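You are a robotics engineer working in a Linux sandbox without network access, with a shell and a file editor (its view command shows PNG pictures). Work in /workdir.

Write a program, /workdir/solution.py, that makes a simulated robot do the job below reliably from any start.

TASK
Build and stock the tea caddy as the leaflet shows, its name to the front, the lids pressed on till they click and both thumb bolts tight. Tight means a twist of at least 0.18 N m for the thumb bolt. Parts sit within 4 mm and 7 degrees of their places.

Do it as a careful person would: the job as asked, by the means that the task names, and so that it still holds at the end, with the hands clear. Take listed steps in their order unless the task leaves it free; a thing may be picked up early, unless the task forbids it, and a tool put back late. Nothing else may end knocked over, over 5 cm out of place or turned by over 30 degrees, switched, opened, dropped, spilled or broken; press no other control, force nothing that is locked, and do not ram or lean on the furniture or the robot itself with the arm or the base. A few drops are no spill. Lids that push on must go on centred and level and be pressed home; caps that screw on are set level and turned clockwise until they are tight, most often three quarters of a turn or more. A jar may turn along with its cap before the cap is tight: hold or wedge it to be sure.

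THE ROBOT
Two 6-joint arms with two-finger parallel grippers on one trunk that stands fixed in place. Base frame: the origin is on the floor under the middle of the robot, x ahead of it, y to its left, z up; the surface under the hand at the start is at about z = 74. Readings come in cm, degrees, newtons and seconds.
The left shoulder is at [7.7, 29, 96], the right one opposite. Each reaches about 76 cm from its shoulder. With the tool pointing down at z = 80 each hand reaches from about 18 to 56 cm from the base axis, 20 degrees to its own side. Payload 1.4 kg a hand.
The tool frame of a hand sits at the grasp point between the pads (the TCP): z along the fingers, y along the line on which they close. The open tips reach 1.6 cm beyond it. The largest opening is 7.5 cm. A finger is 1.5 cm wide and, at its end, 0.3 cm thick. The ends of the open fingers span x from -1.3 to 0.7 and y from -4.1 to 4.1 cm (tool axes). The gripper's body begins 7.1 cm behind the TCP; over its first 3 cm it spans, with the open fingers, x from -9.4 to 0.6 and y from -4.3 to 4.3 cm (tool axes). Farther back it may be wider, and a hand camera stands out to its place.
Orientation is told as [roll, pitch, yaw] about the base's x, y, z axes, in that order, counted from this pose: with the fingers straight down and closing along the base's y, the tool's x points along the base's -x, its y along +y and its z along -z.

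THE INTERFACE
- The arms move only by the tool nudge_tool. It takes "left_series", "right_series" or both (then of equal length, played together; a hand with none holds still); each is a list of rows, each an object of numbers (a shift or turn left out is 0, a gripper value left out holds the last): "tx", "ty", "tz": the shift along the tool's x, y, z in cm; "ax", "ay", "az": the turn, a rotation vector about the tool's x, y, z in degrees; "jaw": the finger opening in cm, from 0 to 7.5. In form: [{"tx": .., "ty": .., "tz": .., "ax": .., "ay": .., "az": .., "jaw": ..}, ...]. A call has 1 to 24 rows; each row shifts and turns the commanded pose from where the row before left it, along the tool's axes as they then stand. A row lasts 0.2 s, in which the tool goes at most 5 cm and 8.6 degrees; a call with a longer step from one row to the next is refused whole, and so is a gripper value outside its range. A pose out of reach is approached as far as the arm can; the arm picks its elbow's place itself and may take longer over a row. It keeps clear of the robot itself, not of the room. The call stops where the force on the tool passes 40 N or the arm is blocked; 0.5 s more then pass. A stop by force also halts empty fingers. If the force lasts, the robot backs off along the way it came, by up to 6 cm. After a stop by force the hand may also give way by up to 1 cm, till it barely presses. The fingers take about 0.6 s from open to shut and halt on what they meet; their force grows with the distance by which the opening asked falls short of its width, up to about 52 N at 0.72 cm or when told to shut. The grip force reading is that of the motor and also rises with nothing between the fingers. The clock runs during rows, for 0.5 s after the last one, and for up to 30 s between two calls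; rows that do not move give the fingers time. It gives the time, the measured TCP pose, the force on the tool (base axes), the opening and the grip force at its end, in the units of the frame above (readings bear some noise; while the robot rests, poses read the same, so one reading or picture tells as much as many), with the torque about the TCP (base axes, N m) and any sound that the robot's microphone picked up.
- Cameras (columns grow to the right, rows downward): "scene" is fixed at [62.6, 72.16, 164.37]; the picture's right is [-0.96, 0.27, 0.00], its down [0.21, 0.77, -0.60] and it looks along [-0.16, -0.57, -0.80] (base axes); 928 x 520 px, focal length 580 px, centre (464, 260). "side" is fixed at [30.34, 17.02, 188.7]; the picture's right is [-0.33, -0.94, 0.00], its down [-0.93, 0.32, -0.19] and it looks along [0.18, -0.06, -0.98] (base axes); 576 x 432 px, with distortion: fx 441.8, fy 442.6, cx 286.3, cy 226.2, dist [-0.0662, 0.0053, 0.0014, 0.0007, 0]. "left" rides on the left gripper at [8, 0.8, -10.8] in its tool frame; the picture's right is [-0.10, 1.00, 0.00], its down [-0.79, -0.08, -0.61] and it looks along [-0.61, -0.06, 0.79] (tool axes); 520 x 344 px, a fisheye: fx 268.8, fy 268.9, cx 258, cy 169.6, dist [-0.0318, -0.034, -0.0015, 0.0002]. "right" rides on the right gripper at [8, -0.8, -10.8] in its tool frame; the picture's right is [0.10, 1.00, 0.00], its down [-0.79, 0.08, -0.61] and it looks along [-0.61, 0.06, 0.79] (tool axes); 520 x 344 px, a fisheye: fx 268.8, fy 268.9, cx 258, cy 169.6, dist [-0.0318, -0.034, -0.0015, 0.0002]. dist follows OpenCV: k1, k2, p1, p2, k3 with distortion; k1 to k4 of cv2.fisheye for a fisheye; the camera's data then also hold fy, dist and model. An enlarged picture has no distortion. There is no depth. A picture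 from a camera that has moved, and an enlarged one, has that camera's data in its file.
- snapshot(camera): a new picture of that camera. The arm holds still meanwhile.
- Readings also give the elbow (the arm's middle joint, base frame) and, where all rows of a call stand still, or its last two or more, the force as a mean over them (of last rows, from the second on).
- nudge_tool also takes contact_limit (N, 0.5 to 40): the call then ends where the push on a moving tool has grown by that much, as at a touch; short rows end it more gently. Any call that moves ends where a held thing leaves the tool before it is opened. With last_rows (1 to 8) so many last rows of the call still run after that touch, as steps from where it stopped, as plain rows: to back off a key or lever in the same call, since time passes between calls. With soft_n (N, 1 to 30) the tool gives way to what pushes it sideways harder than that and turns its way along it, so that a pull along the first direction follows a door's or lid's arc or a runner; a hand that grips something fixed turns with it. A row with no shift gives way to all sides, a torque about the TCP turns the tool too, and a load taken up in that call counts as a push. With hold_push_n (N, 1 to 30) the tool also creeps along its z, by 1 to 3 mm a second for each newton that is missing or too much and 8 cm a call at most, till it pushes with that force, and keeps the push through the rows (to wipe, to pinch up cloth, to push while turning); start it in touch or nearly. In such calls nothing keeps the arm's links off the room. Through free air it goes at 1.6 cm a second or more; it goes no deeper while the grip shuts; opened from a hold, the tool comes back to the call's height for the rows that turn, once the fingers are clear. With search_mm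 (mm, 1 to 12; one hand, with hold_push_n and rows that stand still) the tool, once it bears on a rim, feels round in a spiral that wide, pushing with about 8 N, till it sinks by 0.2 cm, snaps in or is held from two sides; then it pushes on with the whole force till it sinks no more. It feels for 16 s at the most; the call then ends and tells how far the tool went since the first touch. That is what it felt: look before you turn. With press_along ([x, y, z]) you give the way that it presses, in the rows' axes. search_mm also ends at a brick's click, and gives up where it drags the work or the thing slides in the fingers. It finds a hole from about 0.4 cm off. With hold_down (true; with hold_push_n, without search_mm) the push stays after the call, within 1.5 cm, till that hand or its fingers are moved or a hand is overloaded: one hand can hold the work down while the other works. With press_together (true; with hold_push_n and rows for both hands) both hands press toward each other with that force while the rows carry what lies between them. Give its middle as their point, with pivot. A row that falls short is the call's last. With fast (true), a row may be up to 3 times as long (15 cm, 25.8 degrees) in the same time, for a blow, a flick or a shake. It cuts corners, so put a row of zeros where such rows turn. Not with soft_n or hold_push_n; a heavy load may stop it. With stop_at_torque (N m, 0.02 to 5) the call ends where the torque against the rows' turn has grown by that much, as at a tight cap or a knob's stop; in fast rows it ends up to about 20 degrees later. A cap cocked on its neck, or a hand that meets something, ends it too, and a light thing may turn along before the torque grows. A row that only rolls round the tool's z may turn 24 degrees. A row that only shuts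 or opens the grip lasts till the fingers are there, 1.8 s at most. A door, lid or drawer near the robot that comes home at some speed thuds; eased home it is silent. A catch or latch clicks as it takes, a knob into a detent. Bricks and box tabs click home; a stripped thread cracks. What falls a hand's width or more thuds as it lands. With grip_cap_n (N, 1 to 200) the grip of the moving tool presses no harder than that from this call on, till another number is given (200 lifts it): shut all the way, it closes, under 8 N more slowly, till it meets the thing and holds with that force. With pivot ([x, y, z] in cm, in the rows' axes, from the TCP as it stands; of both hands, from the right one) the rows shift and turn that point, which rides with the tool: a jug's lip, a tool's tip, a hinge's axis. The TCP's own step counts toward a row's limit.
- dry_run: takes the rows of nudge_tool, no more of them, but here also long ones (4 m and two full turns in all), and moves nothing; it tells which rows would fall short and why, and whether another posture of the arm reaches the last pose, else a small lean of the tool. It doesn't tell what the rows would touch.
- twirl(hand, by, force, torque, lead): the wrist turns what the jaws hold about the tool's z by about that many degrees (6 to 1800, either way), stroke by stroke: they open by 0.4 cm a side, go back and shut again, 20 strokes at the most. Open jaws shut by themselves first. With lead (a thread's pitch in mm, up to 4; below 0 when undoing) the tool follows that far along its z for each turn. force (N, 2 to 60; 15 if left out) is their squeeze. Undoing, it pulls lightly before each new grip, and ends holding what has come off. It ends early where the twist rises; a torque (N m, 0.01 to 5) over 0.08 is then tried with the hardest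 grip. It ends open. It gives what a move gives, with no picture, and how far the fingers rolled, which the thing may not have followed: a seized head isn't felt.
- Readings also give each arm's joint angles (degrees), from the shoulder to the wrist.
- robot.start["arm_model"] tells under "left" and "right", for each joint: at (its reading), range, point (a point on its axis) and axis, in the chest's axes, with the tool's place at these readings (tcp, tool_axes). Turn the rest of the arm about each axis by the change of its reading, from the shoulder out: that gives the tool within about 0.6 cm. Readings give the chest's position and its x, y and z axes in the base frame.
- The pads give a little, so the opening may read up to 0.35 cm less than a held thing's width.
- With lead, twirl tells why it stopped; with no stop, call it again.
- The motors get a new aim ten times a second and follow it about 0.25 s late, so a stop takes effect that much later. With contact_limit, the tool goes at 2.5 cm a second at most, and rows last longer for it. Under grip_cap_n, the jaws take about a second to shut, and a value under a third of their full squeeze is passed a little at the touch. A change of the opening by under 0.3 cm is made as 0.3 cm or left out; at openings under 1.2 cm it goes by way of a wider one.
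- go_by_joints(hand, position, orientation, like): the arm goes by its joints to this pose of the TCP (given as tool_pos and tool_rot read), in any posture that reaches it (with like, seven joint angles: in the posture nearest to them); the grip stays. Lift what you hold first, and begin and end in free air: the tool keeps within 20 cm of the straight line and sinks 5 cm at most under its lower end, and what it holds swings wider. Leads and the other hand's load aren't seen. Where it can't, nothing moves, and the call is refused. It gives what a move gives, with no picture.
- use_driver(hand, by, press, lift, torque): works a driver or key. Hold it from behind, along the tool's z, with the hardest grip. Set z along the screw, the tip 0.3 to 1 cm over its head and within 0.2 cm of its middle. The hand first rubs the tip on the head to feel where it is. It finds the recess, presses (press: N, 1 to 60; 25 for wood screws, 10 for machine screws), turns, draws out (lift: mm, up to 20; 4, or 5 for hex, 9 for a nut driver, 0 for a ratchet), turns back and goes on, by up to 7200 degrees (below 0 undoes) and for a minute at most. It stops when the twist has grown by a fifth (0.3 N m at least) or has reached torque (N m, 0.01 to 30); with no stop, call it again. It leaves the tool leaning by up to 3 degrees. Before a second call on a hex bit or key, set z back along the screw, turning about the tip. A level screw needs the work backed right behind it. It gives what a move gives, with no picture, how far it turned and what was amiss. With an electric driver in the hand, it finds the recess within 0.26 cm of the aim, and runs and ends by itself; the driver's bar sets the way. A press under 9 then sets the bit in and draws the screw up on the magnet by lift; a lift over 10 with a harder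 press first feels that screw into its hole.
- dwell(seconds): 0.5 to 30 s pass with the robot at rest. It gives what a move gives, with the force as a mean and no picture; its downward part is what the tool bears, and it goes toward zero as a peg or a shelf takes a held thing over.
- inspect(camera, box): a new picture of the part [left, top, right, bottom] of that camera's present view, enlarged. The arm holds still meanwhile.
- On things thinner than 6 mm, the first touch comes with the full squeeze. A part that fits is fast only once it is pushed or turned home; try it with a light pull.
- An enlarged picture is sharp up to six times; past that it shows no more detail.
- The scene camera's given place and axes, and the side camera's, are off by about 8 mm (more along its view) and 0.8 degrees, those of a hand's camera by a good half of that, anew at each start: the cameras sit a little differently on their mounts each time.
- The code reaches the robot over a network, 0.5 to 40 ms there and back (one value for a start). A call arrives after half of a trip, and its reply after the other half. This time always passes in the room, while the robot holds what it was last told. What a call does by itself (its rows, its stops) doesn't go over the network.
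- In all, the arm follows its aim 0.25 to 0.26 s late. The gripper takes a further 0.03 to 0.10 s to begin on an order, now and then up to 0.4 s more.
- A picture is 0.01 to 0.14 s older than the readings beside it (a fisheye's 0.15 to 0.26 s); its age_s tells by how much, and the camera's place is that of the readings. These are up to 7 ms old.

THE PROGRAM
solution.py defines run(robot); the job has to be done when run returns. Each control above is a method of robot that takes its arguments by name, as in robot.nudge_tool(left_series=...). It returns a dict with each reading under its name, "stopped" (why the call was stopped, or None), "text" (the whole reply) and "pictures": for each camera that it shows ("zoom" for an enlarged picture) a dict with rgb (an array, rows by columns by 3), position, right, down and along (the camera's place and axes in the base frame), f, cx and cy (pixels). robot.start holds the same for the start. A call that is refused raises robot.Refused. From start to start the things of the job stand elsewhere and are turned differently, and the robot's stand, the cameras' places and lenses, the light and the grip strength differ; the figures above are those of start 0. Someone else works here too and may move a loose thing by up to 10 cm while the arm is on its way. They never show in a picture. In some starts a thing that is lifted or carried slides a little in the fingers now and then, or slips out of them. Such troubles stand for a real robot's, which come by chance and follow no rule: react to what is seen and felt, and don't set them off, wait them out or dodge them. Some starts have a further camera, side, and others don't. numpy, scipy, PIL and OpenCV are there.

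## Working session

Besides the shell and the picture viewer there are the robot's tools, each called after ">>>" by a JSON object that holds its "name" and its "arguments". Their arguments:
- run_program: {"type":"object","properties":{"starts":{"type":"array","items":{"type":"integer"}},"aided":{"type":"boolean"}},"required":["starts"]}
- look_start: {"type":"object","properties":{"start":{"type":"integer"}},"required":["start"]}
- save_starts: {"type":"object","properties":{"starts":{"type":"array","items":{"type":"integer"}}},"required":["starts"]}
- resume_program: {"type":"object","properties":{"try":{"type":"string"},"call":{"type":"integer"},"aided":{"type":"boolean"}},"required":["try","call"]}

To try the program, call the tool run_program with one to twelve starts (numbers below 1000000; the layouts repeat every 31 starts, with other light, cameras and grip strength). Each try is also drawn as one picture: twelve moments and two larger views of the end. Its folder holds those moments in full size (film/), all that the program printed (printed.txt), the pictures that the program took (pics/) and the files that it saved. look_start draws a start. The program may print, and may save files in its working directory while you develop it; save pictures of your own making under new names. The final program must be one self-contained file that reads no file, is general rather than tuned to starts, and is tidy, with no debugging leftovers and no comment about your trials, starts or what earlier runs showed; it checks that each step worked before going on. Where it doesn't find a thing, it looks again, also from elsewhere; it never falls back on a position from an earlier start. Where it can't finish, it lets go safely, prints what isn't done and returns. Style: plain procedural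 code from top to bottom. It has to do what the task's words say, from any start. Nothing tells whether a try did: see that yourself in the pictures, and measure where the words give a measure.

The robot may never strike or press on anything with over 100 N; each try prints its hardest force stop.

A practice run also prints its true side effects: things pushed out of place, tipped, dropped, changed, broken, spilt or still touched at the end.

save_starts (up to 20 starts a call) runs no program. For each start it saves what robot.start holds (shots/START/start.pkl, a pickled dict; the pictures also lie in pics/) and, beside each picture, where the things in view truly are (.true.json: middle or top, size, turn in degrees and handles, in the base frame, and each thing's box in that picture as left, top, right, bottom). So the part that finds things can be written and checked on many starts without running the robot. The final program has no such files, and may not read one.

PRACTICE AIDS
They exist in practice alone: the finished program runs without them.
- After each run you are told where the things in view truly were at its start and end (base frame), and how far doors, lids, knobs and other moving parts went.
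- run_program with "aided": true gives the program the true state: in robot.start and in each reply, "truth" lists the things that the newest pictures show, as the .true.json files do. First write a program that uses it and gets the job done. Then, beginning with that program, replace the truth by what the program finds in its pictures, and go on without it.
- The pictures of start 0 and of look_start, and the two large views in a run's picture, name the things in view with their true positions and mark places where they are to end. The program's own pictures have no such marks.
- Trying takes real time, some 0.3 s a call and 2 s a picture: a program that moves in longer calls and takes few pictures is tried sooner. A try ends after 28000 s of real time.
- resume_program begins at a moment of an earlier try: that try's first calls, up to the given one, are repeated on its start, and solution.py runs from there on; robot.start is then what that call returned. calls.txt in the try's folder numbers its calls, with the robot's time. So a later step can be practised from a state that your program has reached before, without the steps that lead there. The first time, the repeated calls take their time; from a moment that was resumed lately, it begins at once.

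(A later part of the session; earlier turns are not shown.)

```bash
cd /workdir && cat src/b_shapes.py src/j_bolts.py src/k_tray.py src/w_run.py
```

```text
# ---------------------------------------------------------------- models of the parts

COLOUR = {
    "walnut": (0.49, 0.36, 0.29), "beech": (0.95, 0.78, 0.54), "slate": (0.42, 0.46, 0.53),
    "gold": (0.55, 0.43, 0.16), "steel": (0.55, 0.53, 0.52), "hole": (0.12, 0.09, 0.08),
    "brass": (0.72, 0.56, 0.17), "shade": (0.35, 0.27, 0.13),
    "finger": (0.22, 0.23, 0.25), "knob": (0.44, 0.33, 0.24), "label": (1.15, 1.15, 1.1), "unknown": (np.nan,) * 3,
    "sugar": (1.16, 1.15, 1.15), "coffee": (0.54, 0.35, 0.23), "creamer": (0.35, 0.56, 0.94),
    "cocoa": (1.06, 0.62, 0.26), "black tea": (0.58, 0.5, 0.86), "green tea": (0.42, 0.68, 0.45),
    "camomile": (1.1, 0.9, 0.4), "beaker": (1.06, 0.5, 0.47), "inside": (0.42, 0.12, 0.1), "tea": (0.6, 0.6, 0.58),
}
CARTONS = ("sugar", "coffee", "creamer", "cocoa")
TINS = ("black tea", "green tea", "camomile")
FLOOR, RIM, PITCH, SOCKET, SOCKET_FLOOR, TRAY_WALL = 1.2, 4.0, 5.8, 14.2, 2.8, 6.1
TIN_HEIGHT, POST_HEIGHT, BAR_HEIGHT, BOLT_LENGTH = 7.4, 9.6, 2.0, 12.15
BAR_LEVEL, BAR_RECESS, THREAD_LEVEL = 11.8, 0.6, 2.3
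# The holders that parts come in, the parts' places in them, and how deep they sit there.
HOLDERS = {
    "long divider": ("long rack", [frame((0, 0, 0.4))], 0.6),
    "short divider": ("short rack", [spin(90, (x, 0, 0.4)) for x in (-4.2, 0, 4.2)], 0.6),
    "post": ("stand", [frame((x, 0, 0.4)) for x in (-2.8, 2.8)], 2.6),
    "bolt": ("stand", [frame((x, 5.5, 0.4)) for x in (-3, 3)], 9.6),
}
# How parts are turned from upright when they have fallen over.
LYING = {**{kind: [(0, 90, 0)] for kind in TINS + ("beaker", "post")}, "bolt": [(0, 85.4, 0)],
         **{kind: [(90, 0, 0)] for kind in ("long divider", "short divider", "bar")}, "lid": [(0, 138, 0), (0, 180, 0)]}
# Sections of a finger from its tip back: z, the two edges in x, and the thickness.
FINGER = ((1.65, -0.58, 0.53, 0.29), (0.3, -1.8, 0.67, 0.43), (-1.2, -2.75, 0.67, 0.7), (-3.2, -4.0, 0.72, 1.47),
          (-6.3, -8.5, 0.85, 2.5))


def block(x0, x1, y0, y1, z0, z1, colour, edges=True):
    low, high = np.sort([[x0, x1], [y0, y1], [z0, z1]]).T
    corners = np.array(list(itertools.product(*zip(low, high))), float)
    lines = [corners[[i, i | b]] for i in range(8) for b in (1, 2, 4) if edges and not i & b]
    return dict(normals=np.r_[np.eye(3), -np.eye(3)], limits=np.r_[high, -low], radius=0, colour=colour,
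                lines=lines, rounds=[], corners=corners)


def drum(radius, z0, z1, colour, x=0, y=0, edges=True):
    corners = np.array(list(itertools.product((x - radius, x + radius), (y - radius, y + radius), (z0, z1))))
    return dict(normals=np.array([UP, -UP]), limits=np.array([z1, -z0]), radius=radius, centre=np.array([x, y]),
                colour=colour, lines=[], rounds=[(x, y, radius, z0, z1)] if edges else [], corners=corners)


def wedge(corners, colour, lines=()):
    corners = np.array(corners, float)
    planes = np.unique(ConvexHull(corners).equations.round(6), axis=0)
    return dict(normals=planes[:, :3], limits=-planes[:, 3], radius=0, colour=colour,
                lines=[corners[list(line)] for line in lines], rounds=[], corners=corners)


def shape(solids, symmetry=180):
    """Convex solids in one frame; symmetry is the turn about z after which it looks the same (0 if round)."""
    corners = np.vstack([s["corners"] for s in solids])
    low, high = corners.min(0), corners.max(0)
    return dict(solids=solids, low=low, high=high, middle=(low + high) / 2, symmetry=symmetry,
                lines=np.array([line for s in solids for line in s["lines"]]).reshape(-1, 2, 3),
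                rounds=[r for s in solids for r in s["rounds"]])


def tray_shape():
    solids = [block(-11.85, 11.85, -6.05, 6.05, 0, FLOOR, "walnut", False)]
    near, far = SOCKET - 1.14, SOCKET + 1.14
    for i in (-1, 1):
        solids += [block(-11.85, 11.85, i * 6.05, i * 6.65, 0, RIM, "walnut"),
                   block(i * 11.85, i * near, -6.65, 6.65, 0, RIM, "walnut"),
                   block(i * far, i * 16.5, -6.65, 6.65, 0, RIM, "walnut"),
                   block(i * near, i * far, -1.14, 1.14, 0, SOCKET_FLOOR, "walnut"),
                   drum(0.33, SOCKET_FLOOR, SOCKET_FLOOR + 0.01, "hole", i * SOCKET)]
        for j in (-1, 1):
            solids += [block(i * near, i * far, j * 1.14, j * 6.65, 0, RIM, "walnut"),
                       block(i * 11.35, i * 11.85, j * 0.32, j * 6.05, FLOOR, RIM, "walnut"),
                       block(i * 0.32, i * (PITCH - 0.32), j * 5.55, j * 6.05, FLOOR, RIM, "walnut"),
                       block(i * (PITCH + 0.32), i * 11.85, j * 5.55, j * 6.05, FLOOR, RIM, "walnut")]
    return shape(solids)


def part_shapes():
    teeth = [(i * a, i * b) for i in (-1, 1) for a, b in ((0.3, PITCH - 0.3), (PITCH + 0.3, 11.8))]
    shapes = {
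        "tray": tray_shape(),
        "long divider": shape([block(-11.8, 11.8, -0.25, 0.25, 0, 1.4, "beech")]
                              + [block(a, b, -0.25, 0.25, 1.4, 2.8, "beech") for a, b in teeth]),
        "short divider": shape([block(-6, 6, -0.25, 0.25, 1.4, 2.8, "beech")]
                               + [block(i * 0.3, i * 6, -0.25, 0.25, 0, 1.4, "beech") for i in (-1, 1)]),
        "long rack": shape([block(-12.45, 12.45, -1.6, 1.6, 0, 1, "slate")]),
        "short rack": shape([block(-6, 6, -6.8, 6.8, 0, 1, "slate")]),
        "stand": shape([block(-4.75, 4.75, y0, y1, 0, top, "slate")
                        for y0, y1, top in ((-2.5, 2, 3), (2, 4, 1), (4, 7, 10))], 360),
        "post": shape([block(-1.1, 1.1, -1.1, 1.1, 0, POST_HEIGHT, "beech"),
                       drum(0.34, POST_HEIGHT, POST_HEIGHT + 0.01, "hole")], 90),
        "bar": shape([block(-16.2, 16.2, -1.7, 1.7, 0, BAR_HEIGHT, "walnut")]
                     + [drum(0.35, BAR_HEIGHT, BAR_HEIGHT + 0.01, "hole", i * SOCKET) for i in (-1, 1)]),
        "bolt": shape([drum(1.28, BOLT_LENGTH + 0.4, BOLT_LENGTH + 1.43, "gold"),
                       drum(0.78, BOLT_LENGTH, BOLT_LENGTH + 0.4, "gold"), drum(0.25, 0, BOLT_LENGTH, "steel")], 0),
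        "lid": shape([drum(2.35, 0.9, 1.1, "gold", edges=False), drum(2.55, 0.65, 0.9, "brass"),
                      drum(0.9, 1.1, 2.4, "knob"), drum(2.15, 0, 0.65, "shade"),
                      drum(2.1, -0.01, 0, "brass", edges=False)], 0),
        "beaker": shape([drum(2.55, 0, TIN_HEIGHT, "beaker"), drum(2.2, TIN_HEIGHT, TIN_HEIGHT + 0.01, "inside")], 0),
    }
    for kind in CARTONS:
        shapes[kind] = shape([block(-2.55, 2.55, -2.55, 2.55, 0, 4.6, kind)], 90)
    for kind in TINS:
        shapes[kind] = shape([drum(2.55, 0, TIN_HEIGHT, kind), drum(2.56, 4.5, 6.15, "label"),
                              drum(2.25, TIN_HEIGHT, TIN_HEIGHT + 0.01, "tea", edges=False)], 0)
    return shapes


def finger_section(section, opening, sign, grow=0.0):
    z, back, front, thick = section
    inner, z = opening / 2 - min(grow, 0.05), z + grow
    return [(x, sign * (inner + y), z) for x, y in ((back - grow, 0), (front + grow, 0),
                                                    (front + grow, thick + 2 * grow), (back - grow, 0.3 + 2 * grow))]


def finger_shape(opening):
    sides, tip = [(i, i + 4) for i in range(4)], [(i, (i + 1) % 4) for i in range(4)]
    return shape([wedge(finger_section(a, opening, sign) + finger_section(b, opening, sign), "finger",
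                        sides + (tip if a is FINGER[0] else []))
                  for sign in (-1, 1) for a, b in zip(FINGER[:3], FINGER[1:])])


def gripper_shape(opening):
    """The gripper, a little oversize, as something that hides other things."""
    solids = [wedge(finger_section(a, opening, sign, 0.12) + finger_section(b, opening, sign, 0.12), "unknown")
              for sign in (-1, 1) for a, b in ((FINGER[0], FINGER[2]), (FINGER[2], FINGER[4]))]
    return shape(solids + [block(-9.8, 1.2, -5, 5, -10.3, -5.9, "unknown", False),
                           block(-10, -0.6, -3.8, 3.8, -20, -10.3, "unknown", False),
                           block(6, 10, -2.8, 2.8, -13.5, -8.8, "unknown", False),
                           block(-1, 6, -1.4, 1.4, -13.5, -11.2, "unknown", False)])


SHAPES = part_shapes()
# The plate of the robot's stand, which overhangs the table's edge.
PLATE = dict(T=np.eye(4), shape=shape([block(-8, 16.5, -43, 43, 81.5, 85.7, "unknown", False)]))
LINKS = [shape([drum(radius, -radius, length + radius, "unknown", edges=False)])
         for radius, length in ((5.5, UPPER_ARM), (4.5, FOREARM), (4.5, WRIST))]


# ---------------------------------------------------------------- tightening the bolts

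BOLT_HOME = BAR_LEVEL + BAR_HEIGHT - BOLT_LENGTH
STROKE_OPENING = 4.6
TIGHT = 0.18


def on_bolt(seat, yaw, tilt):
    """The hand's pose for a grip on the head of the bolt in this seat; the pads cover all of its travel."""
    return spin(yaw, seat_pose(seat)[:3, 3]) @ grip_pose(tilt, 0, BOLT_HOME - THREAD_LEVEL + BOLT_LENGTH + 0.5)


def plan_strokes(seat, bolt):
    """The hand, its tilt and the headings from and to which it can best turn a bolt; None if neither reaches."""
    best, points, scene = (np.inf, None), gripper_points(STROKE_OPENING), nearby(bolt["T"], [bolt])
    yaws = np.arange(120, -121, -10)
    for hand, tilt in itertools.product(STATE["hands"].values(), (20, 30, 40, 50)):
        poses = [on_bolt(seat, yaw, tilt) for yaw in yaws]
        costs = np.array([max(strain(hand, raised(T, rise)) for rise in (0, 3)) for T in poses])
        for k in np.flatnonzero(costs < np.inf):
            if clearance(poses[k:k + 1], points, scene) < 0:
                costs[k] = np.inf
        for first, count in itertools.product(range(len(yaws)), range(4, 19, 2)):
            if first + count < len(yaws):
                cost = costs[first:first + count + 1].max() + 25 / count + tilt / 60
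                best = min(best, (cost, (hand, tilt, yaws[first], yaws[first + count])), key=FIRST)
    return best[1]


def arc(seat, tilt, start, end, step, drop=0.0):
    """Poses round a bolt's head from one heading to another, sinking by drop on the way."""
    parts = np.linspace(0, 1, int(abs(end - start) / step) + 2)[1:]
    return [raised(on_bolt(seat, start + part * (end - start), tilt), -part * drop) for part in parts]


def turn_back(hand, seat, tilt, start):
    """Opens the fingers and goes back round the bolt's head to where the strokes start."""
    set_jaw(hand, STROKE_OPENING)
    drive(hand, arc(seat, tilt, tool_angles(hand["T"])[0], start, 16), fast=True)


def twists(hand, seat, tilt, start):
    """Turns the hand clockwise in short steps, and reads the twist against it after each."""
    readings = []
    for yaw in start - 8 * np.arange(5):
        drive(hand, arc(seat, tilt, yaw, yaw - 8, 9) * 2, True)
        readings.append(STATE["reply"][hand["side"] + "_ft_torque"][2])
    return np.array(readings)


def bolt_gap(hand, seat, bolt):
    """How far a bolt's collar stands above the bar."""
    tray = seat["on"]
    put(bolt, tray["T"] @ frame((seat["local"][0, 3], 0, BOLT_HOME + 0.25)), tray, np.array([0.03, 0.03, 0.3, 0, 0, 0]))
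    look(hand, bolt, [play(tray, 0.2, 1), play(tray, 1, 5)], None, True, tray)
    return bolt["local"][2, 3] - BOLT_HOME


def run_down(seat, bolt, hand, tilt, start, end):
    """Turns a bolt stroke by stroke till it is down and holds the twist. Gives the twist (N m), or 0."""
    hand["width"] = GRIPS["bolt"][0]
    for stroke in range(int(3600 / (start - end))):
        if stroke % 3 == 0 and not sight(hand, seat["on"]):
            break
        settle(hand, on_bolt(seat, start, tilt), within=0.15, tries=2 if stroke else 4)
        set_jaw(hand, 0, grip_cap_n=200)
        gripped = grips(hand, bolt)
        stopped = gripped and not drive(hand, arc(seat, tilt, start, end, 8, 0.15), True, stop_at_torque=0.2)
        turn_back(hand, seat, tilt, start)
        if not gripped:
            break
        if stopped and sight(hand, seat["on"]):
            # The joints' friction shows in the readings, so the same steps are first made with open fingers.
            idle = twists(hand, seat, tilt, start)
            turn_back(hand, seat, tilt, start)
            settle(hand, on_bolt(seat, start, tilt), within=0.15, tries=2)
            set_jaw(hand, 0)
            twist = np.sort(twists(hand, seat, tilt, start) - np.median(idle))[-2:].mean()
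            turn_back(hand, seat, tilt, start)
            if twist > TIGHT:
                return twist
    return 0


def tighten(seat):
    """Screws the bolt in this seat tight. False if it isn't seen to be down and felt to be tight."""
    bolt = min(things_of("bolt"), key=lambda bolt: norm((bolt["T"] - seat_pose(seat))[:3, 3]))
    for _ in range(3):
        plan = relocate(["tray"]) and plan_strokes(seat, bolt)
        if not plan:
            return False
        hand, tilt, start, _ = plan
        park(STATE["hands"][OTHER[hand["side"]]], [on_bolt(seat, yaw, tilt) for yaw in plan[2:]])
        if travel(hand, raised(on_bolt(seat, start, tilt), 3), STROKE_OPENING) and sight(hand, seat["on"]):
            twist = run_down(seat, bolt, *plan)
            gap = bolt_gap(hand, seat, bolt)
            drive(hand, line(hand["T"], raised(hand["T"], 3)))
            if twist > TIGHT and gap < 0.3:
                print(f"Bolt tight: {twist:.2f} N m.")
                return True
    return False


# ---------------------------------------------------------------- the name to the front

def lettering(hand, tray):
    """The share of light marks in the middle of the tray's near face, beyond that at its ends; None if unseen."""
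    x, z = np.meshgrid(np.arange(-11, 11, 0.1), np.arange(0.6, 3.4, 0.1))
    face = np.stack([x, 0 * x - 6.65, z], -1)
    view = take_view(hand["side"], carry(tray["T"], face[::6, ::20].reshape(-1, 3)))
    if not (view and register(view)):
        return None
    P, eye = carry(tray["T"], face), view["camera"]["T"][:3, 3]
    uv, depth = project(view, P), cast(whole_scene(), eye, unit(P - eye).reshape(-1, 3))[0]
    seen = in_picture(view, uv) & (depth.reshape(x.shape) > norm(P - eye) - 0.3)
    middle, ends = seen & (np.abs(x) < 5), seen & (np.abs(x) > 7)
    if min(middle.mean(), ends.mean()) < 0.15:
        return None
    level = sample(view["image"], uv)[..., :2].mean(-1)
    light = level > 1.2 * np.median(level[middle | ends])
    return light[middle].mean() - light[ends].mean()


def shows_name(tray):
    """Whether the name is on the face toward the robot; None if that face can't be seen."""
    if tray["T"][1, 0] > 0:
        put(tray, tray["T"] @ spin(180), None, sliding(0.3, 0.5))
    for number in (2, 1):
        for hand in STATE["hands"].values():
            travel(hand, lookout(hand, number), 7.5)
            search([take_view(hand["side"])])
        shares = [share for hand in STATE["hands"].values() if (share := lettering(hand, tray)) is not None]
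        if shares:
            return bool(max(shares) > 0.1)
    return None


def half_turn(hand, H, G, start, turn, rise):
    """The hand's way from its grip H on the tray: up, away from the leaflet, round, and back over the tray's place."""
    near = frame((38, 10 * SIDE[hand["side"]], TABLE + rise), start[:3, :3])
    first, last = [within_reach(hand, raised(T, rise)) for T in (H, start @ spin(turn) @ G)]
    circle = [near @ spin(turn * part) @ G for part in np.linspace(0.12, 0.88, 28)]
    return [first] + line(first, circle[0], 1.5) + circle[1:] + line(circle[-1], last, 1.5)


def plan_turn(tray):
    """The best way for one hand to turn the tray round by a long wall: a move with a path, or None.

    To reach the far wall the fingers may have to come aslant or askew; the tray squares up as it is lifted.
    """
    start, scene, tips, best = tray["T"], known([tray]), GRIPS["tray"][1], dict(cost=np.inf)
    opening, points = wide_opening(GRIPS["tray"][0]), surface(tray["shape"], 0.3)
    for slant, skew, along, tilt, wall, flip, hand in itertools.product(
            (0, 6, 12, 17), (0, -6, 6), (0, -2.5, 2.5), (0, -12, 12), (-TRAY_WALL, TRAY_WALL), (0, 180),
            STATE["hands"].values()):
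        G = spin(flip, (0, wall, 0)) @ grip_pose(tilt, along, tips)
        H = start @ frame((0, wall, tips + 0.025 * slant), rot([slant, 0, skew])) @ frame((0, -wall, -tips)) @ G
        cost, end = slant / 8 + abs(skew) / 4 + abs(along) / 2 + abs(tilt) / 30, start @ spin(180) @ G
        cost += sum(stance(hand, [T], 3, opening, scene)[0] for T in (H, end)) if cost < best["cost"] else 0
        for rise, turn in itertools.product((7, 10, 13, 16), (180, -180)) if cost < best["cost"] else ():
            path = half_turn(hand, H, G, start, turn, rise)
            if (min(joint_room(joints_for(hand, T)) for T in path[::2]) > 1
                    and clearance([T @ inv(G) for T in path[::2]], points, scene + [PLATE]) > 2):
                best = dict(new_move(cost, hand, tray, start, H, end), path=path)
                break
    return best if best["cost"] < np.inf else None


def name_to_front():
    """Sees to it that the tray's name faces the robot. False if it doesn't in the end."""
    tray = things_of("tray")[0]
    for _ in range(4):
        named = shows_name(tray) if relocate(["tray"]) else None
        if named is not False:
            return bool(named)
        move = plan_turn(tray)
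        if not move:
            return False
        hand, path, seat = move["hand"], move["path"], dict(on=None, local=tray["T"] @ spin(180), sunk=0)
        park(STATE["hands"][OTHER[hand["side"]]], path[::6])
        try:
            if pick(move):
                if not (drive(hand, line(hand["T"], path[0]) + path) and measure_held(hand, 2, False, True)
                        and insert(hand, seat, 0)):
                    return False
                let_go(hand, seat)
        except Dropped:
            find_dropped(hand, [])
    return False


# ---------------------------------------------------------------- the job

def build():
    """Does the leaflet's steps in their order, till one fails. Gives those that are left undone."""
    seats = all_seats()
    steps = ["name to the front"] + [seat["kind"] + " in place" for seat in seats] + ["bolt tight"] * 2
    survey(least=3)
    if not things_of("tray")[0]["known"]:
        return steps
    STATE["front"] = min(corners_of(thing)[:, 0].min() for thing in known())
    if not name_to_front():
        return steps
    for number, seat in enumerate(seats):
        if not fill(seat, seats):
            return steps[1 + number:]
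    return ["bolt tight" for seat in seats[-2:] if not tighten(seat)]


def withdraw(hand):
    """Takes a hand away from the work. What it still holds is first let down till it rests on something."""
    if hand["holds"]:
        hand["holds"] = None
        press(hand, 3, 24)
        set_jaw(hand, 7.5)
        drive(hand, line(hand["T"], within_reach(hand, raised(hand["T"], 5))))
    travel(hand, lookout(hand, 0), 7.5)


def run(robot):
    set_up(robot)
    try:
        undone = build()
    except robot.Refused as refusal:
        undone = [f"all that was left when the robot refused a call ({refusal})"]
    for hand in sorted(STATE["hands"].values(), key=lambda hand: hand["parked"] is not None):
        withdraw(hand)
    print("Not done: " + ", ".join(undone) + "." if undone else "The tea caddy is built and stocked.")
```

```bash
cd /workdir && cat src/x_dev.py; cat src/d_belief.py
```

```text
import pickle, time, os, sys
cv2.setNumThreads(1)
np.set_printoptions(precision=2, suppress=True, linewidth=190)
DEV = dict(calls=0, log=None, n=0, t0=time.time(), truth={})
def drawing(view, things, scene, scale=2, box=None, span=3):
    im=cv2.resize((255*np.clip(view['image'][...,::-1]/1.3,0,1)**.75).astype(np.uint8),None,fx=scale,fy=scale,interpolation=cv2.INTER_CUBIC)
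    e=edges(view,things,scene) if things else dict(uv=[])
    if len(e['uv']):
        off,sure=match(view,e,span)
        for u,n,o,s,w in zip(e['uv'],e['normal'],off,sure,e['weight']):
            t=n[::-1]*(1,-1); col=(0,255,0) if s>.3 and abs(o)<1.1 else (0,0,255)
            a,b=[tuple((((u+k*t*(.5+w)+.5)*scale-.5)*16).astype(int)) for k in (-1,1)]
            cv2.line(im,a,b,col,1,cv2.LINE_AA,4)
    if box is not None:
        u=project(view,box[0]); im=cv2.getRectSubPix(im,(box[1],box[1]),tuple(float(x) for x in (u+.5)*scale))
    return im
def log(*a):
    if DEV['log']: print('%d/%.0f'%(DEV['calls'],STATE['reply']['time']),*a,file=DEV['log'],flush=True)
class Counted:
    def __init__(s,r): s.r=r; s.start=r.start; s.Refused=r.Refused
    def __getattr__(s,n):
        def f(**k):
            DEV['calls']+=1; r=getattr(s.r,n)(**k)
            if r.get('truth'): DEV['truth']=r['truth']
            if DEV.get('op') is not None: DEV['op']['replies'].append((n,k.get('camera'),packed(r)))
            odd=[l for l in r['text'].split('\n') if l and "joints allow" not in l and "stops so far" not in l and not l.startswith(('time','left_','right_','chest'))]
            if odd and (n not in('snapshot','inspect') or 'heard' in r['text']): log('  TEXT',n,' | '.join(odd)[:400])
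            return r
        return f
def mark(name):
    S={k:v for k,v in STATE.items() if k!='robot'}
    keep={n:c['whole'] for n,c in S['cameras'].items()}
    for c in S['cameras'].values():
        w=c['whole']; c['whole']=dict(w,slopes={},light=None,image=np.zeros(w['image'].shape,np.uint8))
    S['reply']={k:v for k,v in S['reply'].items() if k!='pictures'}
    import gzip; pickle.dump((DEV['calls'],S),gzip.open(f'state_{name}.pkl','wb',1))
    for n,c in S['cameras'].items(): c['whole']=keep[n]
    log('MARK',name,'real %.0f'%(time.time()-DEV['t0']))
def load(path):
    import gzip; DEV['calls'],S=pickle.load(gzip.open(path,'rb')); STATE.clear(); STATE.update(S)
    for t in STATE['things']: t['shape']=SHAPES[t['kind']]
    for h in STATE['hands'].values(): h.setdefault('width',0); h['shape']=gripper_shape(h['opening'])
    for b in STATE['bodies']:
        if b['kind']=='fingers': b['shape']=finger_shape(7.5)
_set_up=set_up
def begin(robot,path=None):
    DEV['log']=open('log.txt','w'); os.makedirs('ov',exist_ok=True); r=Counted(robot)
    DEV['rec']=open('rec.pkl','wb'); pickle.dump(dict(name='begin',path=path,start=packed(robot.start)),DEV['rec']); DEV['depth']=1
    if path: load(path); STATE['robot']=r; take_readings(robot.start)
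    else: _set_up(r)
    DEV['depth']=0
    return r
def in_tray(T):
    D=inv(things_of('tray')[0]['T'])@T; return np.r_[D[:3,3],rvec(rot([0,0,-heading(D[:,0])])@D[:3,:3])[:2],heading(D[:,0])]
def true_in_tray(thing):
    L=DEV['truth']; L=L.get('things',L) if isinstance(L,dict) else L
    tr=[t for t in L if t['name']=='tea caddy']; me=[t for t in L if thing['kind'].split()[0] in t['name']]
    if not tr or not me: return ''
    t=min(me,key=lambda t:norm(np.array(t['centre'])-thing['T'][:3,3])); tr=tr[0]; yaw=wrap(tr['yaw']+90,180)-90
    return 'true %s yaw %.0f tilt %s'%(rot([0,0,-yaw])@(np.array(t['centre'])-tr['centre'])+[0,0,2-t['size'][2]/2],wrap(t['yaw']-yaw),t['tilt'])
_press=press
def press(hand,force,*a,**o):
    T=hand['T']; _press(hand,force,*a,**o); log('  press',force,o,(hand['T']-T)[:3,3],STATE['reply'][hand['side']+'_ft_force'])
_cm=choose_move
def choose_move(seat,seats,failed):
    t=time.time(); m=_cm(seat,seats,failed); log('PLAN',seat['kind'],'%.1f'%m['cost'],*([m['hand']['side'],np.array(tool_angles(m['H'])).round(),(inv(m['thing']['T'])@m['H']@frame(PAD))[:3,3],'direct' if m['seat'] is seat else seat_pose(m['seat'])[:3,3]] if m['cost']<99 else []),'%.0fs'%(time.time()-t)); return m
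_fit,_look,_drive,_register,_find=fit,look,drive,register,find
def fit(views,things,scene,*a):
    DEV['last']=(list(views),_fit(views,things,scene,*a)); DEV['fits']=DEV.get('fits',0)+1; DEV.setdefault('tallies',[]).append(DEV['last']); del DEV['tallies'][:-4]; return DEV['last'][1]
def register(view,but=()):
    n=DEV.get('fits',0); ok=_register(view,but); DEV['fits']=n; DEV['tallies']=[]
    if 'last' in DEV and (not ok or support(DEV['last'][1])<.62): log('  register',[n for n,c in STATE['cameras'].items() if c is view['camera']],ok,'%.2f of %.0f'%(support(DEV['last'][1]),DEV['last'][1][1,...,0].sum()))
    return ok
def find(thing,views):
    T=thing['T']; near=thing['known']; ok=_find(thing,views)
    if near or not ok: log('  find',thing['kind'],ok,T[:2,3] if near else '',thing['T'][:2,3] if ok else '')
    return ok
def look(hand,thing,*a,**k):
    L=thing['local']; DEV['fits']=0; DEV['tallies']=[]; s=_look(hand,thing,*a,**k); DEV['n']+=1; sc=whole_scene(); names=[]
    views,t=min(DEV['tallies'][-2:],key=lambda vt:abs(support(vt[1])-s)+9*(len(vt[0])!=len(DEV['last'][0])))
    for k,v in enumerate(views):
        nm=[n for n,c in STATE['cameras'].items() if c is v['camera']][0]; names.append('%s%.2f/%.0f'%(nm[:2],support(t[:,k]),t[1,k,:,0].sum()))
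        if DEV.get('ov',True): cv2.imwrite(DEV.get('ovdir','')+'ov/%03d_%d.jpg'%(DEV['n'],k),drawing(v,known(),sc,2 if k==0 else 1))
    log('look#%d'%DEV['n'],thing['kind'],'%.2f'%s,'x%d'%DEV['fits'] if DEV['fits']>1 else '',' '.join(names),'d',between(L,thing['local']),'at',in_tray(thing['T']),true_in_tray(thing) if hand['holds'] or thing['on'] else '')
    return s
def drive(hand,path,touching=False,jaw=None,**o):
    q0=hand['on']['q'].copy(); want=joints_for(hand,path[-1]); ok=_drive(hand,path,touching,jaw,**o)
    log('  drive',hand['side'][0],len(path),'T' if touching else '',ok,'dq',want-q0,'eq',hand['on']['q']-want,'e',(hand['T']-path[-1])[:3,3],'F',np.array(STATE['reply'][hand['side']+'_ft_force']).round(),'o',hand['opening'])
    return ok

def packed(r):
    r=dict(r); r['pictures']={n:dict(p,rgb=cv2.imencode('.png',np.asarray(p['rgb']),[cv2.IMWRITE_PNG_COMPRESSION,1])[1]) for n,p in r.get('pictures',{}).items()}; return r
def encode(x):
    if isinstance(x,dict):
        if 'rows' in x: return ('body',[b is x for b in STATE['bodies']].index(True))
        if 'focal' in x: return ('view',x.get('op'))
        return {k:encode(v) for k,v in x.items()}
    if isinstance(x,list): return [encode(v) for v in x]
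    return x
def recorded(name):
    f=globals()[name]
    def g(*a,**k):
        if DEV.get('depth',1): return f(*a,**k)
        DEV['ops']=DEV.get('ops',0)+1
        op=DEV['op']=dict(name=name,n=DEV['ops'],calls=DEV['calls'],looks=DEV['n'],args=encode(list(a)),kw=encode(k),replies=[],flags=[(t['sunk'],t['done'],t['lost']) for t in STATE['things']],hands=[(encode(h['holds']),h['parked']) for h in STATE['hands'].values()],widths=[h['width'] for h in STATE['hands'].values()])
        DEV['depth']=1
        try:
            r=f(*a,**k)
            if isinstance(r,dict) and 'focal' in r: r['op']=op['n']
            return r
        finally: DEV['depth']=0; DEV['op']=None; pickle.dump(op,DEV['rec']); DEV['rec'].flush()
    globals()[name]=g
for _n in ('call','take_view','calibrate_camera','search','register','sight','lies_as_believed','measure_held','take_hold','put_in','is_seated','touched','bolt_gap','put','loosen','look'): recorded(_n)
def set_up(robot): begin(robot) if 'rec' not in DEV and DEV.get('depth')!=1 else _set_up(robot)
_fill,_tighten,_ntf,_lettering=fill,tighten,name_to_front,lettering
def fill(seat,seats):
    ok=_fill(seat,seats); mark([s is seat for s in seats].index(True)); return ok
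def tighten(seat):
    ok=_tighten(seat); mark(20+int(seat['local'][0,3]>0)); return ok
def name_to_front():
    mark('survey'); ok=_ntf(); mark('name'); return ok
def lettering(hand,tray):
    s=_lettering(hand,tray); log('LETTERING',hand['side'],s); return s
# ---------------------------------------------------------------- the filter: where everything is, and how surely

ARM_DOUBT = np.r_[[2.5] * 6, 0, [1.0] * 4, 0, [0.7] * 3, [0.7] * 3, [0.08] * 3, [0.5] * 3]
VIEW_DOUBT = np.array([0.3, 0.3, 0.3, 0.5, 0.5, 0.5])
HAND_DOUBT = np.array([0.1, 0.1, 0.1, 0.22, 0.22, 0.22])
LOOK_DOUBT = np.array([0.1, 0.1, 0.1, 0.35, 0.35, 0.35])


def new_body(kind, local, on=None, size=6, **more):
    """Adds something with a pose to the filter. It rides on another body, or stands in the room."""
    first = len(STATE["drift"])
    STATE["cov"], STATE["drift"] = np.pad(STATE["cov"], (0, size)), np.pad(STATE["drift"], (0, size))
    body = dict(kind=kind, local=local, on=on, rows=slice(first, first + size), **more)
    STATE["bodies"].append(body)
    refresh()
    return body


def refresh():
    """Works out each body's pose in the room, and how that moves with the filter's numbers."""
    done = set()

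    def update(body):
        if id(body) in done:
            return
        done.add(id(body))
        parent = body["on"]
        if parent:
            update(parent)
        if "errors" in body:
            body["local"] = true_pose(body["side"], body["q"], body["errors"])
        body["T"] = parent["T"] @ body["local"] if parent else body["local"]
        body["moves"] = parent["moves"].copy() if parent else np.zeros((6, len(STATE["drift"])))
        body["moves"][:, body["rows"]] = adjoint(body["T"]) @ body.get("effects", np.eye(6))

    for body in STATE["bodies"]:
        update(body)


def loosen(body, doubt, about=None):
    """Adds doubt about a body's pose: shifts and turns in the axes of the pose about (its own if left out)."""
    A = np.diag(doubt) if about is None else adjoint(inv(body["T"]) @ about) * doubt
    STATE["cov"][body["rows"], body["rows"]] += A @ A.T


def put(body, T, on, doubt, about=None):
    """Forgets what was known of a body and sets it anew."""
    body["on"], body["local"] = on, inv(on["T"]) @ T if on else T
    STATE["cov"][body["rows"]] = 0
    STATE["cov"][:, body["rows"]] = 0
    refresh()
    loosen(body, doubt, about)


def sliding(shift, turn):
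    """The doubt about something that stands on a level surface."""
    return np.array([shift, shift, 0, 0, 0, turn])


def advance(step):
    for body in STATE["bodies"]:
        if "errors" in body:
            body["errors"] = body["errors"] + step[body["rows"]]
        else:
            body["local"] = body["local"] @ screw(step[body["rows"]])
    STATE["drift"] = STATE["drift"] + step
    refresh()


def remember():
    return STATE["cov"].copy(), STATE["drift"], [dict(body) for body in STATE["bodies"]]


def recall(memory):
    STATE["cov"], STATE["drift"] = memory[0].copy(), memory[1]
    for body, copy in zip(STATE["bodies"], memory[2]):
        body.update(copy)


def seek(views, things, scene):
    """Tries poses of the things (as one piece) in the views, as far as the doubt goes, and takes the best."""
    shown = [(view, edges(view, things, scene)) for view in views]
    shown = [(view, thinned(found, 160)) for view, found in shown if len(found["uv"]) >= 10]
    if not shown:
        return
    points = [edge_points(things, found) for _, found in shown]
    middle = points[0].mean(0)
    link = adjoint(frame(-middle)) @ (things[0]["moves"] - shown[0][0]["camera"]["moves"])
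    values, axes = np.linalg.eigh(link @ STATE["cov"] @ link.T)
    sigmas = np.sqrt(np.maximum(values, 1e-10))
    random = np.random.default_rng(0)

    def placings(P, X):
        motion = (X * sigmas) @ axes.T
        turned = (P - middle) @ Rotation.from_rotvec(motion[:, 3:], degrees=True).as_matrix().transpose(0, 2, 1)
        return turned + middle + motion[:, None, :3]

    reach = [norm(np.median(norm(project(view, placings(P, np.eye(6))) - project(view, P)), axis=1))
             for (view, _), P in zip(shown, points)]
    if max(reach) < 2:
        return
    X, width = 1.25 * random.normal(size=(2500, 6)), 0.5
    for _ in range(5):
        score = np.mean([agreement(view, found, placings(P, X), int(np.clip(round(0.5 * width * pixels), 1, 6)))
                         for (view, found), P, pixels in zip(shown, points, reach)], axis=0)
        best = X[np.argsort(0.006 * (X ** 2).sum(1) - score)[:25]]
        X = np.vstack([best, np.repeat(best, 24, axis=0) + 0.6 * width * random.normal(size=(600, 6))])
        width *= 0.62
    advance(STATE["cov"] @ link.T @ axes @ (best[0] / sigmas))


def fit(views, things, scene, spans=(6, 4, 3)):
    """Brings the models' edges onto the pictures' and updates the filter.

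    Gives for each view and thing the weight of the edges that were borne out, and of all that should show: of all
    edges, and of those that tell the thing's place along its own x.
    """
    size = len(STATE["drift"])
    tally, information = np.zeros((2, len(views), len(things), 2)), np.zeros((size, size))
    for span in spans:
        matched = []
        for number, view in enumerate(views):
            found = edges(view, things, scene)
            if len(found["uv"]):
                matched.append((number, view, found, *match(view, found, span)))
        for _ in range(3):
            information, pull = np.zeros((size, size)), np.zeros(size)
            for number, view, found, offset, sure in matched:
                P, normal, who = edge_points(things, found), found["normal"], found["who"]
                uv = project(view, P)
                miss = offset - ((uv - found["uv"]) * normal).sum(1)
                slope = np.stack([((project(view, P + 0.01 * a) - uv) * normal).sum(1) * 100 for a in np.eye(3)], 1)
                noise = np.hypot(0.5, 0.025 * norm(slope))
                weight = found["weight"] * sure / (2 * noise) ** 2
                weight = weight / (1 + (miss / np.maximum(1.3 * noise, span / 3)) ** 2) ** 2
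                rows = np.c_[slope, np.radians(np.cross(P, slope))]
                for i in np.unique(who):
                    mine, link = who == i, things[i]["moves"] - view["camera"]["moves"]
                    information += link.T @ (rows[mine].T @ (rows[mine] * weight[mine, None])) @ link
                    pull += link.T @ (rows[mine].T @ (weight * miss)[mine])
                borne = found["weight"] * sure * (np.abs(miss) < 2.2 * noise)
                endwise = (unit(slope) * np.array([thing["T"][:3, 0] for thing in things])[who]).sum(1) ** 2
                tally[:, number] = [np.c_[np.bincount(who, w, len(things)), np.bincount(who, w * endwise, len(things))]
                                    for w in (borne, found["weight"])]
            gain = np.linalg.solve(np.eye(size) + STATE["cov"] @ information, STATE["cov"])
            advance(gain @ (pull + information @ STATE["drift"]) - STATE["drift"])
    if information.any():
        STATE["cov"] = (gain + gain.T) / 2
    STATE["drift"] = np.zeros(size)
    return tally


def support(tally):
    """The share of the edges that were borne out; less where the things' ends were not."""
    borne, due = tally.reshape(2, -1, 2).sum(1)
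    return min(borne[0] / max(due[0], 1e-6), (borne[1] + 1) / (due[1] + 1) + 0.15)


def arm_bodies(hand):
    """The gripper and the arm's links, as things that can be in the way."""
    points = linkage(hand["on"]["q"])[0] * [1, SIDE[hand["side"]], 1]
    bodies = [hand]
    for model, a, b in zip(LINKS, points, points[1:]):
        z = unit(b - a)
        x = unit(np.cross(z, [-a[1] + FOOT[1] * SIDE[hand["side"]], a[0] - FOOT[0], 0]))
        bodies.append(dict(T=frame(a, np.c_[x, np.cross(z, x), z]), shape=model))
    return bodies


def known(but=()):
    return [thing for thing in STATE["things"] if thing["known"] and not any(thing is other for other in but)]


def whole_scene(but=()):
    return known(but) + [PLATE] + [body for hand in STATE["hands"].values() for body in arm_bodies(hand)]


def things_of(kind):
    return [thing for thing in STATE["things"] if thing["kind"] == kind]


def call(name, **arguments):
    """Calls the robot, and notes its readings and what it heard."""
    reply = getattr(STATE["robot"], name)(**arguments)
    STATE["heard"] += " ".join(line for line in reply["text"].split("\n") if line.startswith("heard"))
    if name not in ("snapshot", "inspect"):
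        take_readings(reply)
    return reply


def take_readings(reply):
    STATE["reply"] = reply
    for side, hand in STATE["hands"].items():
        roll, pitch, yaw = reply[side + "_tool_rot"]
        arm = hand["on"]
        arm["read"] = tool(reply[side + "_tool_pos"], yaw, -pitch, roll)
        q = inverse(arm["read"], side)
        if np.abs(q - arm["q"]).max() > 0.5:
            T = true_pose(side, q, arm["errors"])
            arm["effects"] = np.array([between(T, true_pose(side, q, arm["errors"] + 0.01 * a)) * 100
                                       for a in np.eye(len(ARM_DOUBT))]).T
        # What the arm's model leaves unexplained changes as the arm moves on.
        kept, rows = np.exp(-norm(q - arm["q"]) / 25), hand["rows"]
        hand["local"], arm["q"] = screw(kept * between(np.eye(4), hand["local"])), q
        STATE["cov"][rows] *= kept
        STATE["cov"][:, rows] *= kept
        loosen(hand, HAND_DOUBT * np.sqrt(1 - kept ** 2))
        if abs(reply[side + "_opening"] - hand["opening"]) > 0.03:
            hand["opening"] = reply[side + "_opening"]
            hand["shape"] = gripper_shape(hand["opening"])
    refresh()


def set_up(robot):
    STATE.clear()
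    STATE.update(robot=robot, heard="", bodies=[], things=[], hands={}, cameras={},
                 cov=np.zeros((0, 0)), drift=np.zeros(0))
    for side in SIDE:
        size = len(ARM_DOUBT)
        arm = new_body("arm", np.eye(4), size=size, side=side, q=np.zeros(6), errors=np.zeros(size),
                       effects=np.zeros((6, size)))
        loosen(arm, ARM_DOUBT)
        STATE["hands"][side] = new_body("hand", np.eye(4), arm, side=side, opening=-1, holds=None, width=0)
    take_readings(robot.start)
    for hand in STATE["hands"].values():
        hand.update(aim=hand["on"]["read"], adrift=True, parked=None)
    for name, picture in robot.start["pictures"].items():
        hand = STATE["hands"].get(name)
        mount = new_body("mount", inv(hand["T"]) @ given_pose(picture) if hand else given_pose(picture), hand)
        loosen(mount, np.repeat([0.45, 0.35] if hand else [0.9, 0.8], 3) * [1, 1, 1 if hand else 1.6, 1, 1, 1])
        camera = new_body("camera", np.eye(4), mount, white=white_of(picture["rgb"]), placed=False)
        camera["whole"] = make_view(picture, camera)
        STATE["cameras"][name] = camera
    counts = {"short divider": 3, "lid": 3, "post": 2, "bolt": 2}
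    for kind, model in SHAPES.items():
        for _ in range(counts.get(kind, 1)):
            STATE["things"].append(new_body(kind, np.eye(4), shape=model, known=False, lost=False, done=False,
                                            sunk=HOLDERS[kind][2] if kind in HOLDERS else 0))
    for kind, (holder, places, _) in HOLDERS.items():
        for thing, place in zip(things_of(kind), places):
            thing.update(on=things_of(holder)[0], local=place)


def take_view(name, focus=None):
    """A new picture; with focus (some points), an enlarged one of these, or None if they are out of sight."""
    camera = STATE["cameras"][name]
    # Seen from afar, the things are never quite where the hands found them: such a view gets some freedom of its own.
    middle = np.array([45, 10, TABLE]) if focus is None else focus.mean(0)
    put(camera, camera["on"]["T"], camera["on"], VIEW_DOUBT * (focus is not None or name not in SIDE), frame(middle))
    if focus is None:
        if name in SIDE:
            loosen(STATE["hands"][name], LOOK_DOUBT)
        camera["whole"] = make_view(call("snapshot", camera=name)["pictures"][name], camera)
        return camera["whole"]
    uv = project(camera["whole"], focus)
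    if not in_picture(camera["whole"], uv.mean(0), 12):
        return None
    middle, half = (uv.min(0) + uv.max(0)) / 2, np.maximum(np.ptp(uv, axis=0) / 2 + 6, 40)
    size = camera["whole"]["image"].shape[1::-1]
    box = np.r_[np.maximum(middle - half, 0), np.minimum(middle + half, size)]
    return make_view(call("inspect", camera=name, box=[int(v) for v in box])["pictures"]["zoom"], camera)
```

```bash
cd /workdir && wc -l runs/031_start3/log.txt && grep -n "MARK\|PLAN\|False" runs/031_start3/log.txt | cut -c1-200 | tail -80
```

```text
731 runs/031_start3/log.txt
8:17/43 MARK survey real 89
42:59/114 MARK name real 208
43:59/114 PLAN long divider 1.2 right [91. 20.  0.] [0.   0.   2.15] direct 1s
69:100/167 MARK 0 real 344
70:100/167 PLAN short divider 1.4 right [ 6. 25. -0.] [ 2.6  -0.    2.18] direct 2s
108:150/225 MARK 1 real 500
109:150/225 PLAN short divider 1.0 right [ 4. 15.  3.] [ 2.6  -0.    2.11] direct 0s
133:182/265 MARK 2 real 589
134:182/265 PLAN short divider 1.2 right [ 4. 15.  1.] [-2.6   0.    2.11] direct 0s
140:191/270 PLAN short divider 1.2 right [ 4. 20.  2.] [ 2.6  -0.    2.15] direct 0s
144:200/279   find short divider False [ 54.83 -29.37] 
148:206/294 PLAN short divider 2.0 right [ 5. 35.  3.] [ 2.6  -0.    2.21] direct 0s
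184:253/354 MARK 3 real 770
185:253/354 PLAN sugar 1.6 left [-109.   40.    0.] [0.   0.   4.22] direct 1s
218:294/409 MARK 4 real 854
219:294/409 PLAN coffee 1.1 right [ 4. 20. -0.] [-0.    0.    4.15] direct 0s
251:336/460 MARK 5 real 986
252:336/460 PLAN creamer 1.0 right [-55.  15.   0.] [-0.    0.    4.11] direct 0s
254:339/470   register ['right'] False 0.00 of 0
257:341/472   register ['right'] False 0.00 of 0
263:347/479   register ['right'] False 0.00 of 0
277:365/505 MARK 6 real 1085
278:365/505 PLAN cocoa 0.8 right [-71.  10.  -0.] [-0.    0.    4.06] direct 0s
280:368/513   register ['right'] False 0.77 of 4
283:370/516   register ['right'] False 0.00 of 0
287:374/520   register ['right'] False 0.00 of 0
307:402/553 MARK 7 real 1198
308:402/553 PLAN black tea 0.8 left [-15.  20.  -0.] [0.   0.   6.45] direct 0s
336:436/598 MARK 8 real 1285
337:436/598 PLAN green tea 1.2 left [-0. 30.  0.] [0.  0.  6.5] direct 0s
339:438/603   register ['left'] False 0.00 of 0
342:440/606   register ['left'] False 0.00 of 0
347:445/612   register ['left'] False 0.00 of 0
361:462/633 MARK 9 real 1344
362:462/633 PLAN camomile 1.3 left [15. 30. -0.] [-0.  -0.   6.5] direct 0s
387:493/673 MARK 10 real 1397
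388:493/673 PLAN beaker 2.1 right [75. 60.  0.] [ 0.   -0.    6.46] direct 1s
391:499/692   register ['right'] False 0.00 of 0
418:533/730 MARK 11 real 1495
419:533/730 PLAN lid 1.0 left [ 0. 20. -0.] [ 0.   -0.    2.35] direct 1s
449:570/780 MARK 12 real 1612
450:570/780 PLAN lid 1.2 right [60. 35.  0.] [-0.   -0.    2.41] direct 1s
463:588/811   register ['right'] False 0.00 of 0
482:613/858   drive r 4  False dq [-0.15 -3.47  0.99 -0.87 -0.24  0.06] eq [-0.11  1.65 -0.35  3.19 -0.12 -0.13] e [-1.03 -0.82 -2.11] F [3. 3. 0.] o 2.36
483:613/858   drive r 5  False dq [-0.07 -4.84 -2.33 10.28 -0.97 -0.02] eq [-0.11  1.6  -0.31  3.18 -0.1  -0.13] e [-1.03 -0.82 -2.11] F [3. 3. 0.] o 2.36
484:613/858   drive r 4  False dq [-0.03 -2.66 -2.54  5.21 -0.02 -0.02] eq [-0.11  1.56 -0.29  3.17 -0.09 -0.13] e [-1.03 -0.82 -2.11] F [3. 3. 0.] o 2.36
486:614/858 PLAN lid 1.0 left [-36.  30.   0.] [-0.  -0.   2.4] direct 1s
541:694/952   drive l 2  False dq [ 0.02 -1.39 -2.04  3.24  0.09  0.03] eq [-0.04  1.36  1.27 -1.73 -0.05 -0.08] e [-0.13  0.14 -1.73] F [-2.  0. -2.] o 1.64
542:694/952   drive l 3  False dq [ 0.01 -1.3  -2.53  3.85  0.    0.01] eq [-0.04  1.37  1.24 -1.72 -0.05 -0.08] e [-0.13  0.14 -1.73] F [-2.  0. -2.] o 1.64
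543:694/952   drive l 3  False dq [-0.02 -1.35 -2.85  4.21 -0.01 -0.02] eq [-0.04  1.38  1.23 -1.71 -0.05 -0.08] e [-0.13  0.14 -1.73] F [-2.  0. -2.] o 1.64
555:712/973   drive l 3  False dq [ 0.02 -1.25 -2.52  3.79 -0.04 -0.07] eq [ 0.02  1.35  1.3  -1.77  0.03  0.06] e [-0.17  0.11 -1.72] F [-2.  1. -1.] o 1.64
556:712/973   drive l 3  False dq [-0.03 -1.17 -2.96  4.35 -0.06 -0.12] eq [ 0.02  1.36  1.28 -1.75  0.03  0.06] e [-0.17  0.11 -1.72] F [-2.  1. -1.] o 1.64
557:712/973   drive l 3  False dq [-0.02 -1.48 -2.76  4.25 -0.01 -0.02] eq [ 0.02  1.37  1.27 -1.75  0.03  0.06] e [-0.17  0.11 -1.72] F [-2.  1. -1.] o 1.64
622:807/1068   drive l 2  False dq [ 0.07 -1.36 -2.38  3.95  0.09 -0.03] eq [-0.07  1.39  1.12 -2.23  0.08 -0.07] e [ 0.06  0.09 -1.53] F [-2.  0. -1.] o 1.64
623:807/1068   drive l 3  False dq [ 0.03 -1.44 -2.61  4.35  0.07 -0.07] eq [-0.07  1.4   1.1  -2.22  0.08 -0.07] e [ 0.06  0.09 -1.53] F [-2.  0. -1.] o 1.64
624:807/1068   drive l 3  False dq [-0.02 -1.75 -2.3   4.06 -0.01 -0.02] eq [-0.07  1.41  1.09 -2.21  0.08 -0.07] e [ 0.06  0.09 -1.53] F [-2.  0. -1.] o 1.64
641:832/1094   drive l 2  False dq [ 0.05 -1.71 -1.88  3.61 -0.03 -0.03] eq [-0.04  1.58  0.97 -1.66  0.04 -0.09] e [-0.14  0.16 -1.7 ] F [-2.  0. -2.] o 1.64
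642:832/1094   drive l 3  False dq [ 0.06 -1.75 -2.03  3.88  0.08 -0.03] eq [-0.04  1.58  0.97 -1.66  0.04 -0.09] e [-0.14  0.16 -1.7 ] F [-2.  0. -2.] o 1.64
643:832/1094   drive l 3  False dq [-0.02 -1.97 -2.11  4.09 -0.02 -0.02] eq [-0.04  1.59  0.96 -1.66  0.04 -0.08] e [-0.14  0.16 -1.7 ] F [-2.  0. -2.] o 1.64
656:851/1115   drive l 2  False dq [-0.01 -1.81 -1.54  3.26 -0.02  0.  ] eq [-0.01  1.71  0.7  -1.52  0.05 -0.06] e [-0.11  0.12 -1.67] F [ 0.  1. -2.] o 1.64
657:851/1115   drive l 3  False dq [-0.06 -1.91 -1.73  3.65 -0.04 -0.04] eq [-0.01  1.71  0.7  -1.52  0.04 -0.06] e [-0.11  0.12 -1.67] F [ 0.  1. -2.] o 1.64
658:851/1115   drive l 3  False dq [-0.02 -2.11 -1.84  3.96 -0.02 -0.02] eq [-0.01  1.71  0.7  -1.52  0.04 -0.06] e [-0.11  0.12 -1.67] F [ 0.  1. -2.] o 1.64
684:887/1150   drive l 2  False dq [-0.11 -1.31 -0.01 -1.8   0.22  0.5 ] eq [ 0.02  1.22 -0.01  1.8  -0.04 -0.43] e [-0.65  0.39 -1.71] F [-2.  1.  3.] o 1.64
685:887/1150   drive l 2  False dq [-0.13 -2.25  0.14  0.83 -0.19  0.04] eq [ 0.02  1.22 -0.02  1.81 -0.05 -0.42] e [-0.65  0.39 -1.71] F [-2.  1.  3.] o 1.64
686:887/1150   drive l 2  False dq [-0.02 -2.42 -1.02  3.45 -0.02 -0.01] eq [ 0.02  1.23 -0.03  1.81 -0.05 -0.42] e [-0.65  0.39 -1.71] F [-2.  1.  3.] o 1.64
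695:897/1161   drive l 1  False dq [ 0.06  0.43 -0.07  1.68  0.09 -0.12] eq [-0.01 -0.46 -0.07 -2.72 -0.13  0.23] e [ 0.88 -0.55  1.18] F [ 1. -1.  0.] o 1.64
700:906/1170   drive l 2  False dq [ 0.05  0.35  0.43  1.26  0.05 -0.06] eq [-0.01 -0.51 -0.1  -1.42 -0.03  0.08] e [ 0.55 -0.32  0.89] F [ 6. -3.  7.] o 1.64
701:906/1170   drive l 2  False dq [0.08 0.38 0.39 1.56 0.17 0.02] eq [-0.01 -0.51 -0.11 -1.43 -0.03  0.08] e [ 0.55 -0.32  0.89] F [ 6. -3.  7.] o 1.64
702:906/1170   drive l 2  False dq [0.01 0.38 0.45 1.61 0.1  0.03] eq [-0.01 -0.51 -0.11 -1.43 -0.03  0.08] e [ 0.55 -0.32  0.89] F [ 6. -3.  7.] o 1.64
705:910/1175   drive l 2  False dq [ 0.29  2.36 -4.21  6.89  0.85 -0.16] eq [ 0.01 -0.64 -0.15 -3.57 -0.47  0.26] e [ 1.12 -0.84  1.48] F [ 1. -2. -0.] o 1.64
709:918/1187   drive l 23  False dq [-21.62 -24.58  55.97  18.38 -36.65 -94.54] eq [ 0.41 -3.62 -1.21  6.26 -7.61  0.94] e [-0.92 -1.97  3.07] F [-2. -1. 24.] o 1.64
711:920/1190   drive l 10  False dq [-1.18  6.02  0.35 -6.61  7.   -1.84] eq [ 0.2  -3.99 -1.84  8.25 -8.03  1.25] e [-0.9  -2.04  3.38] F [-2. -2. 28.] o 1.64
713:922/1194   drive l 10  False dq [-0.6   5.08  1.39 -7.81  7.51 -2.04] eq [ 0.11 -4.43 -1.83  8.59 -8.04  1.42] e [-0.84 -1.98  3.59] F [-3. -2. 30.] o 1.64
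715:924/1198   drive l 11  False dq [ -2.07   8.36  -4.35 -17.91   6.97  16.09] eq [ 0.19 -3.74 -1.54 13.63 -8.72  5.01] e [-3.57 -2.    3.44] F [-4. -2. 27.] o 1.64
717:926/1202   drive l 13  False dq [  2.32   2.34   1.91 -14.78  13.13  -2.2 ] eq [  0.01  -3.49  -1.09  12.86 -10.41   5.24] e [-3.95 -2.29  3.42] F [-3. -2. 27.] o 1.64
719:928/1206   drive l 13  False dq [  0.7    3.37   1.2  -13.21  11.44  -4.62] eq [  0.33  -3.44  -1.37  13.   -10.29   5.37] e [-3.97 -2.39  3.41] F [-3. -2. 26.] o 1.64
721:931/1214   drive l 3  False dq [ 0.16  3.06  0.57 -2.99 -1.1   0.64] eq [-0.09 -2.77 -0.54  2.58  0.96 -0.43] e [0.41 0.05 2.5 ] F [-2.  6. 18.] o 1.64
722:931/1214   drive l 21  False dq [ 49.51  36.89 -56.99 -18.84  45.94  73.13] eq [-0.04 -3.09  0.2   1.52  0.71 -0.27] e [0.41 0.05 2.5 ] F [-2.  6. 18.] o 1.64
724:933/1217   drive l 9  False dq [ 0.27  3.04  0.71 -2.94 -1.2   0.55] eq [-0.22 -2.85 -0.95  2.98  1.24 -0.51] e [0.63 0.07 2.73] F [-2.  6. 19.] o 1.64
726:934/1217 MARK 13 real 2891
```

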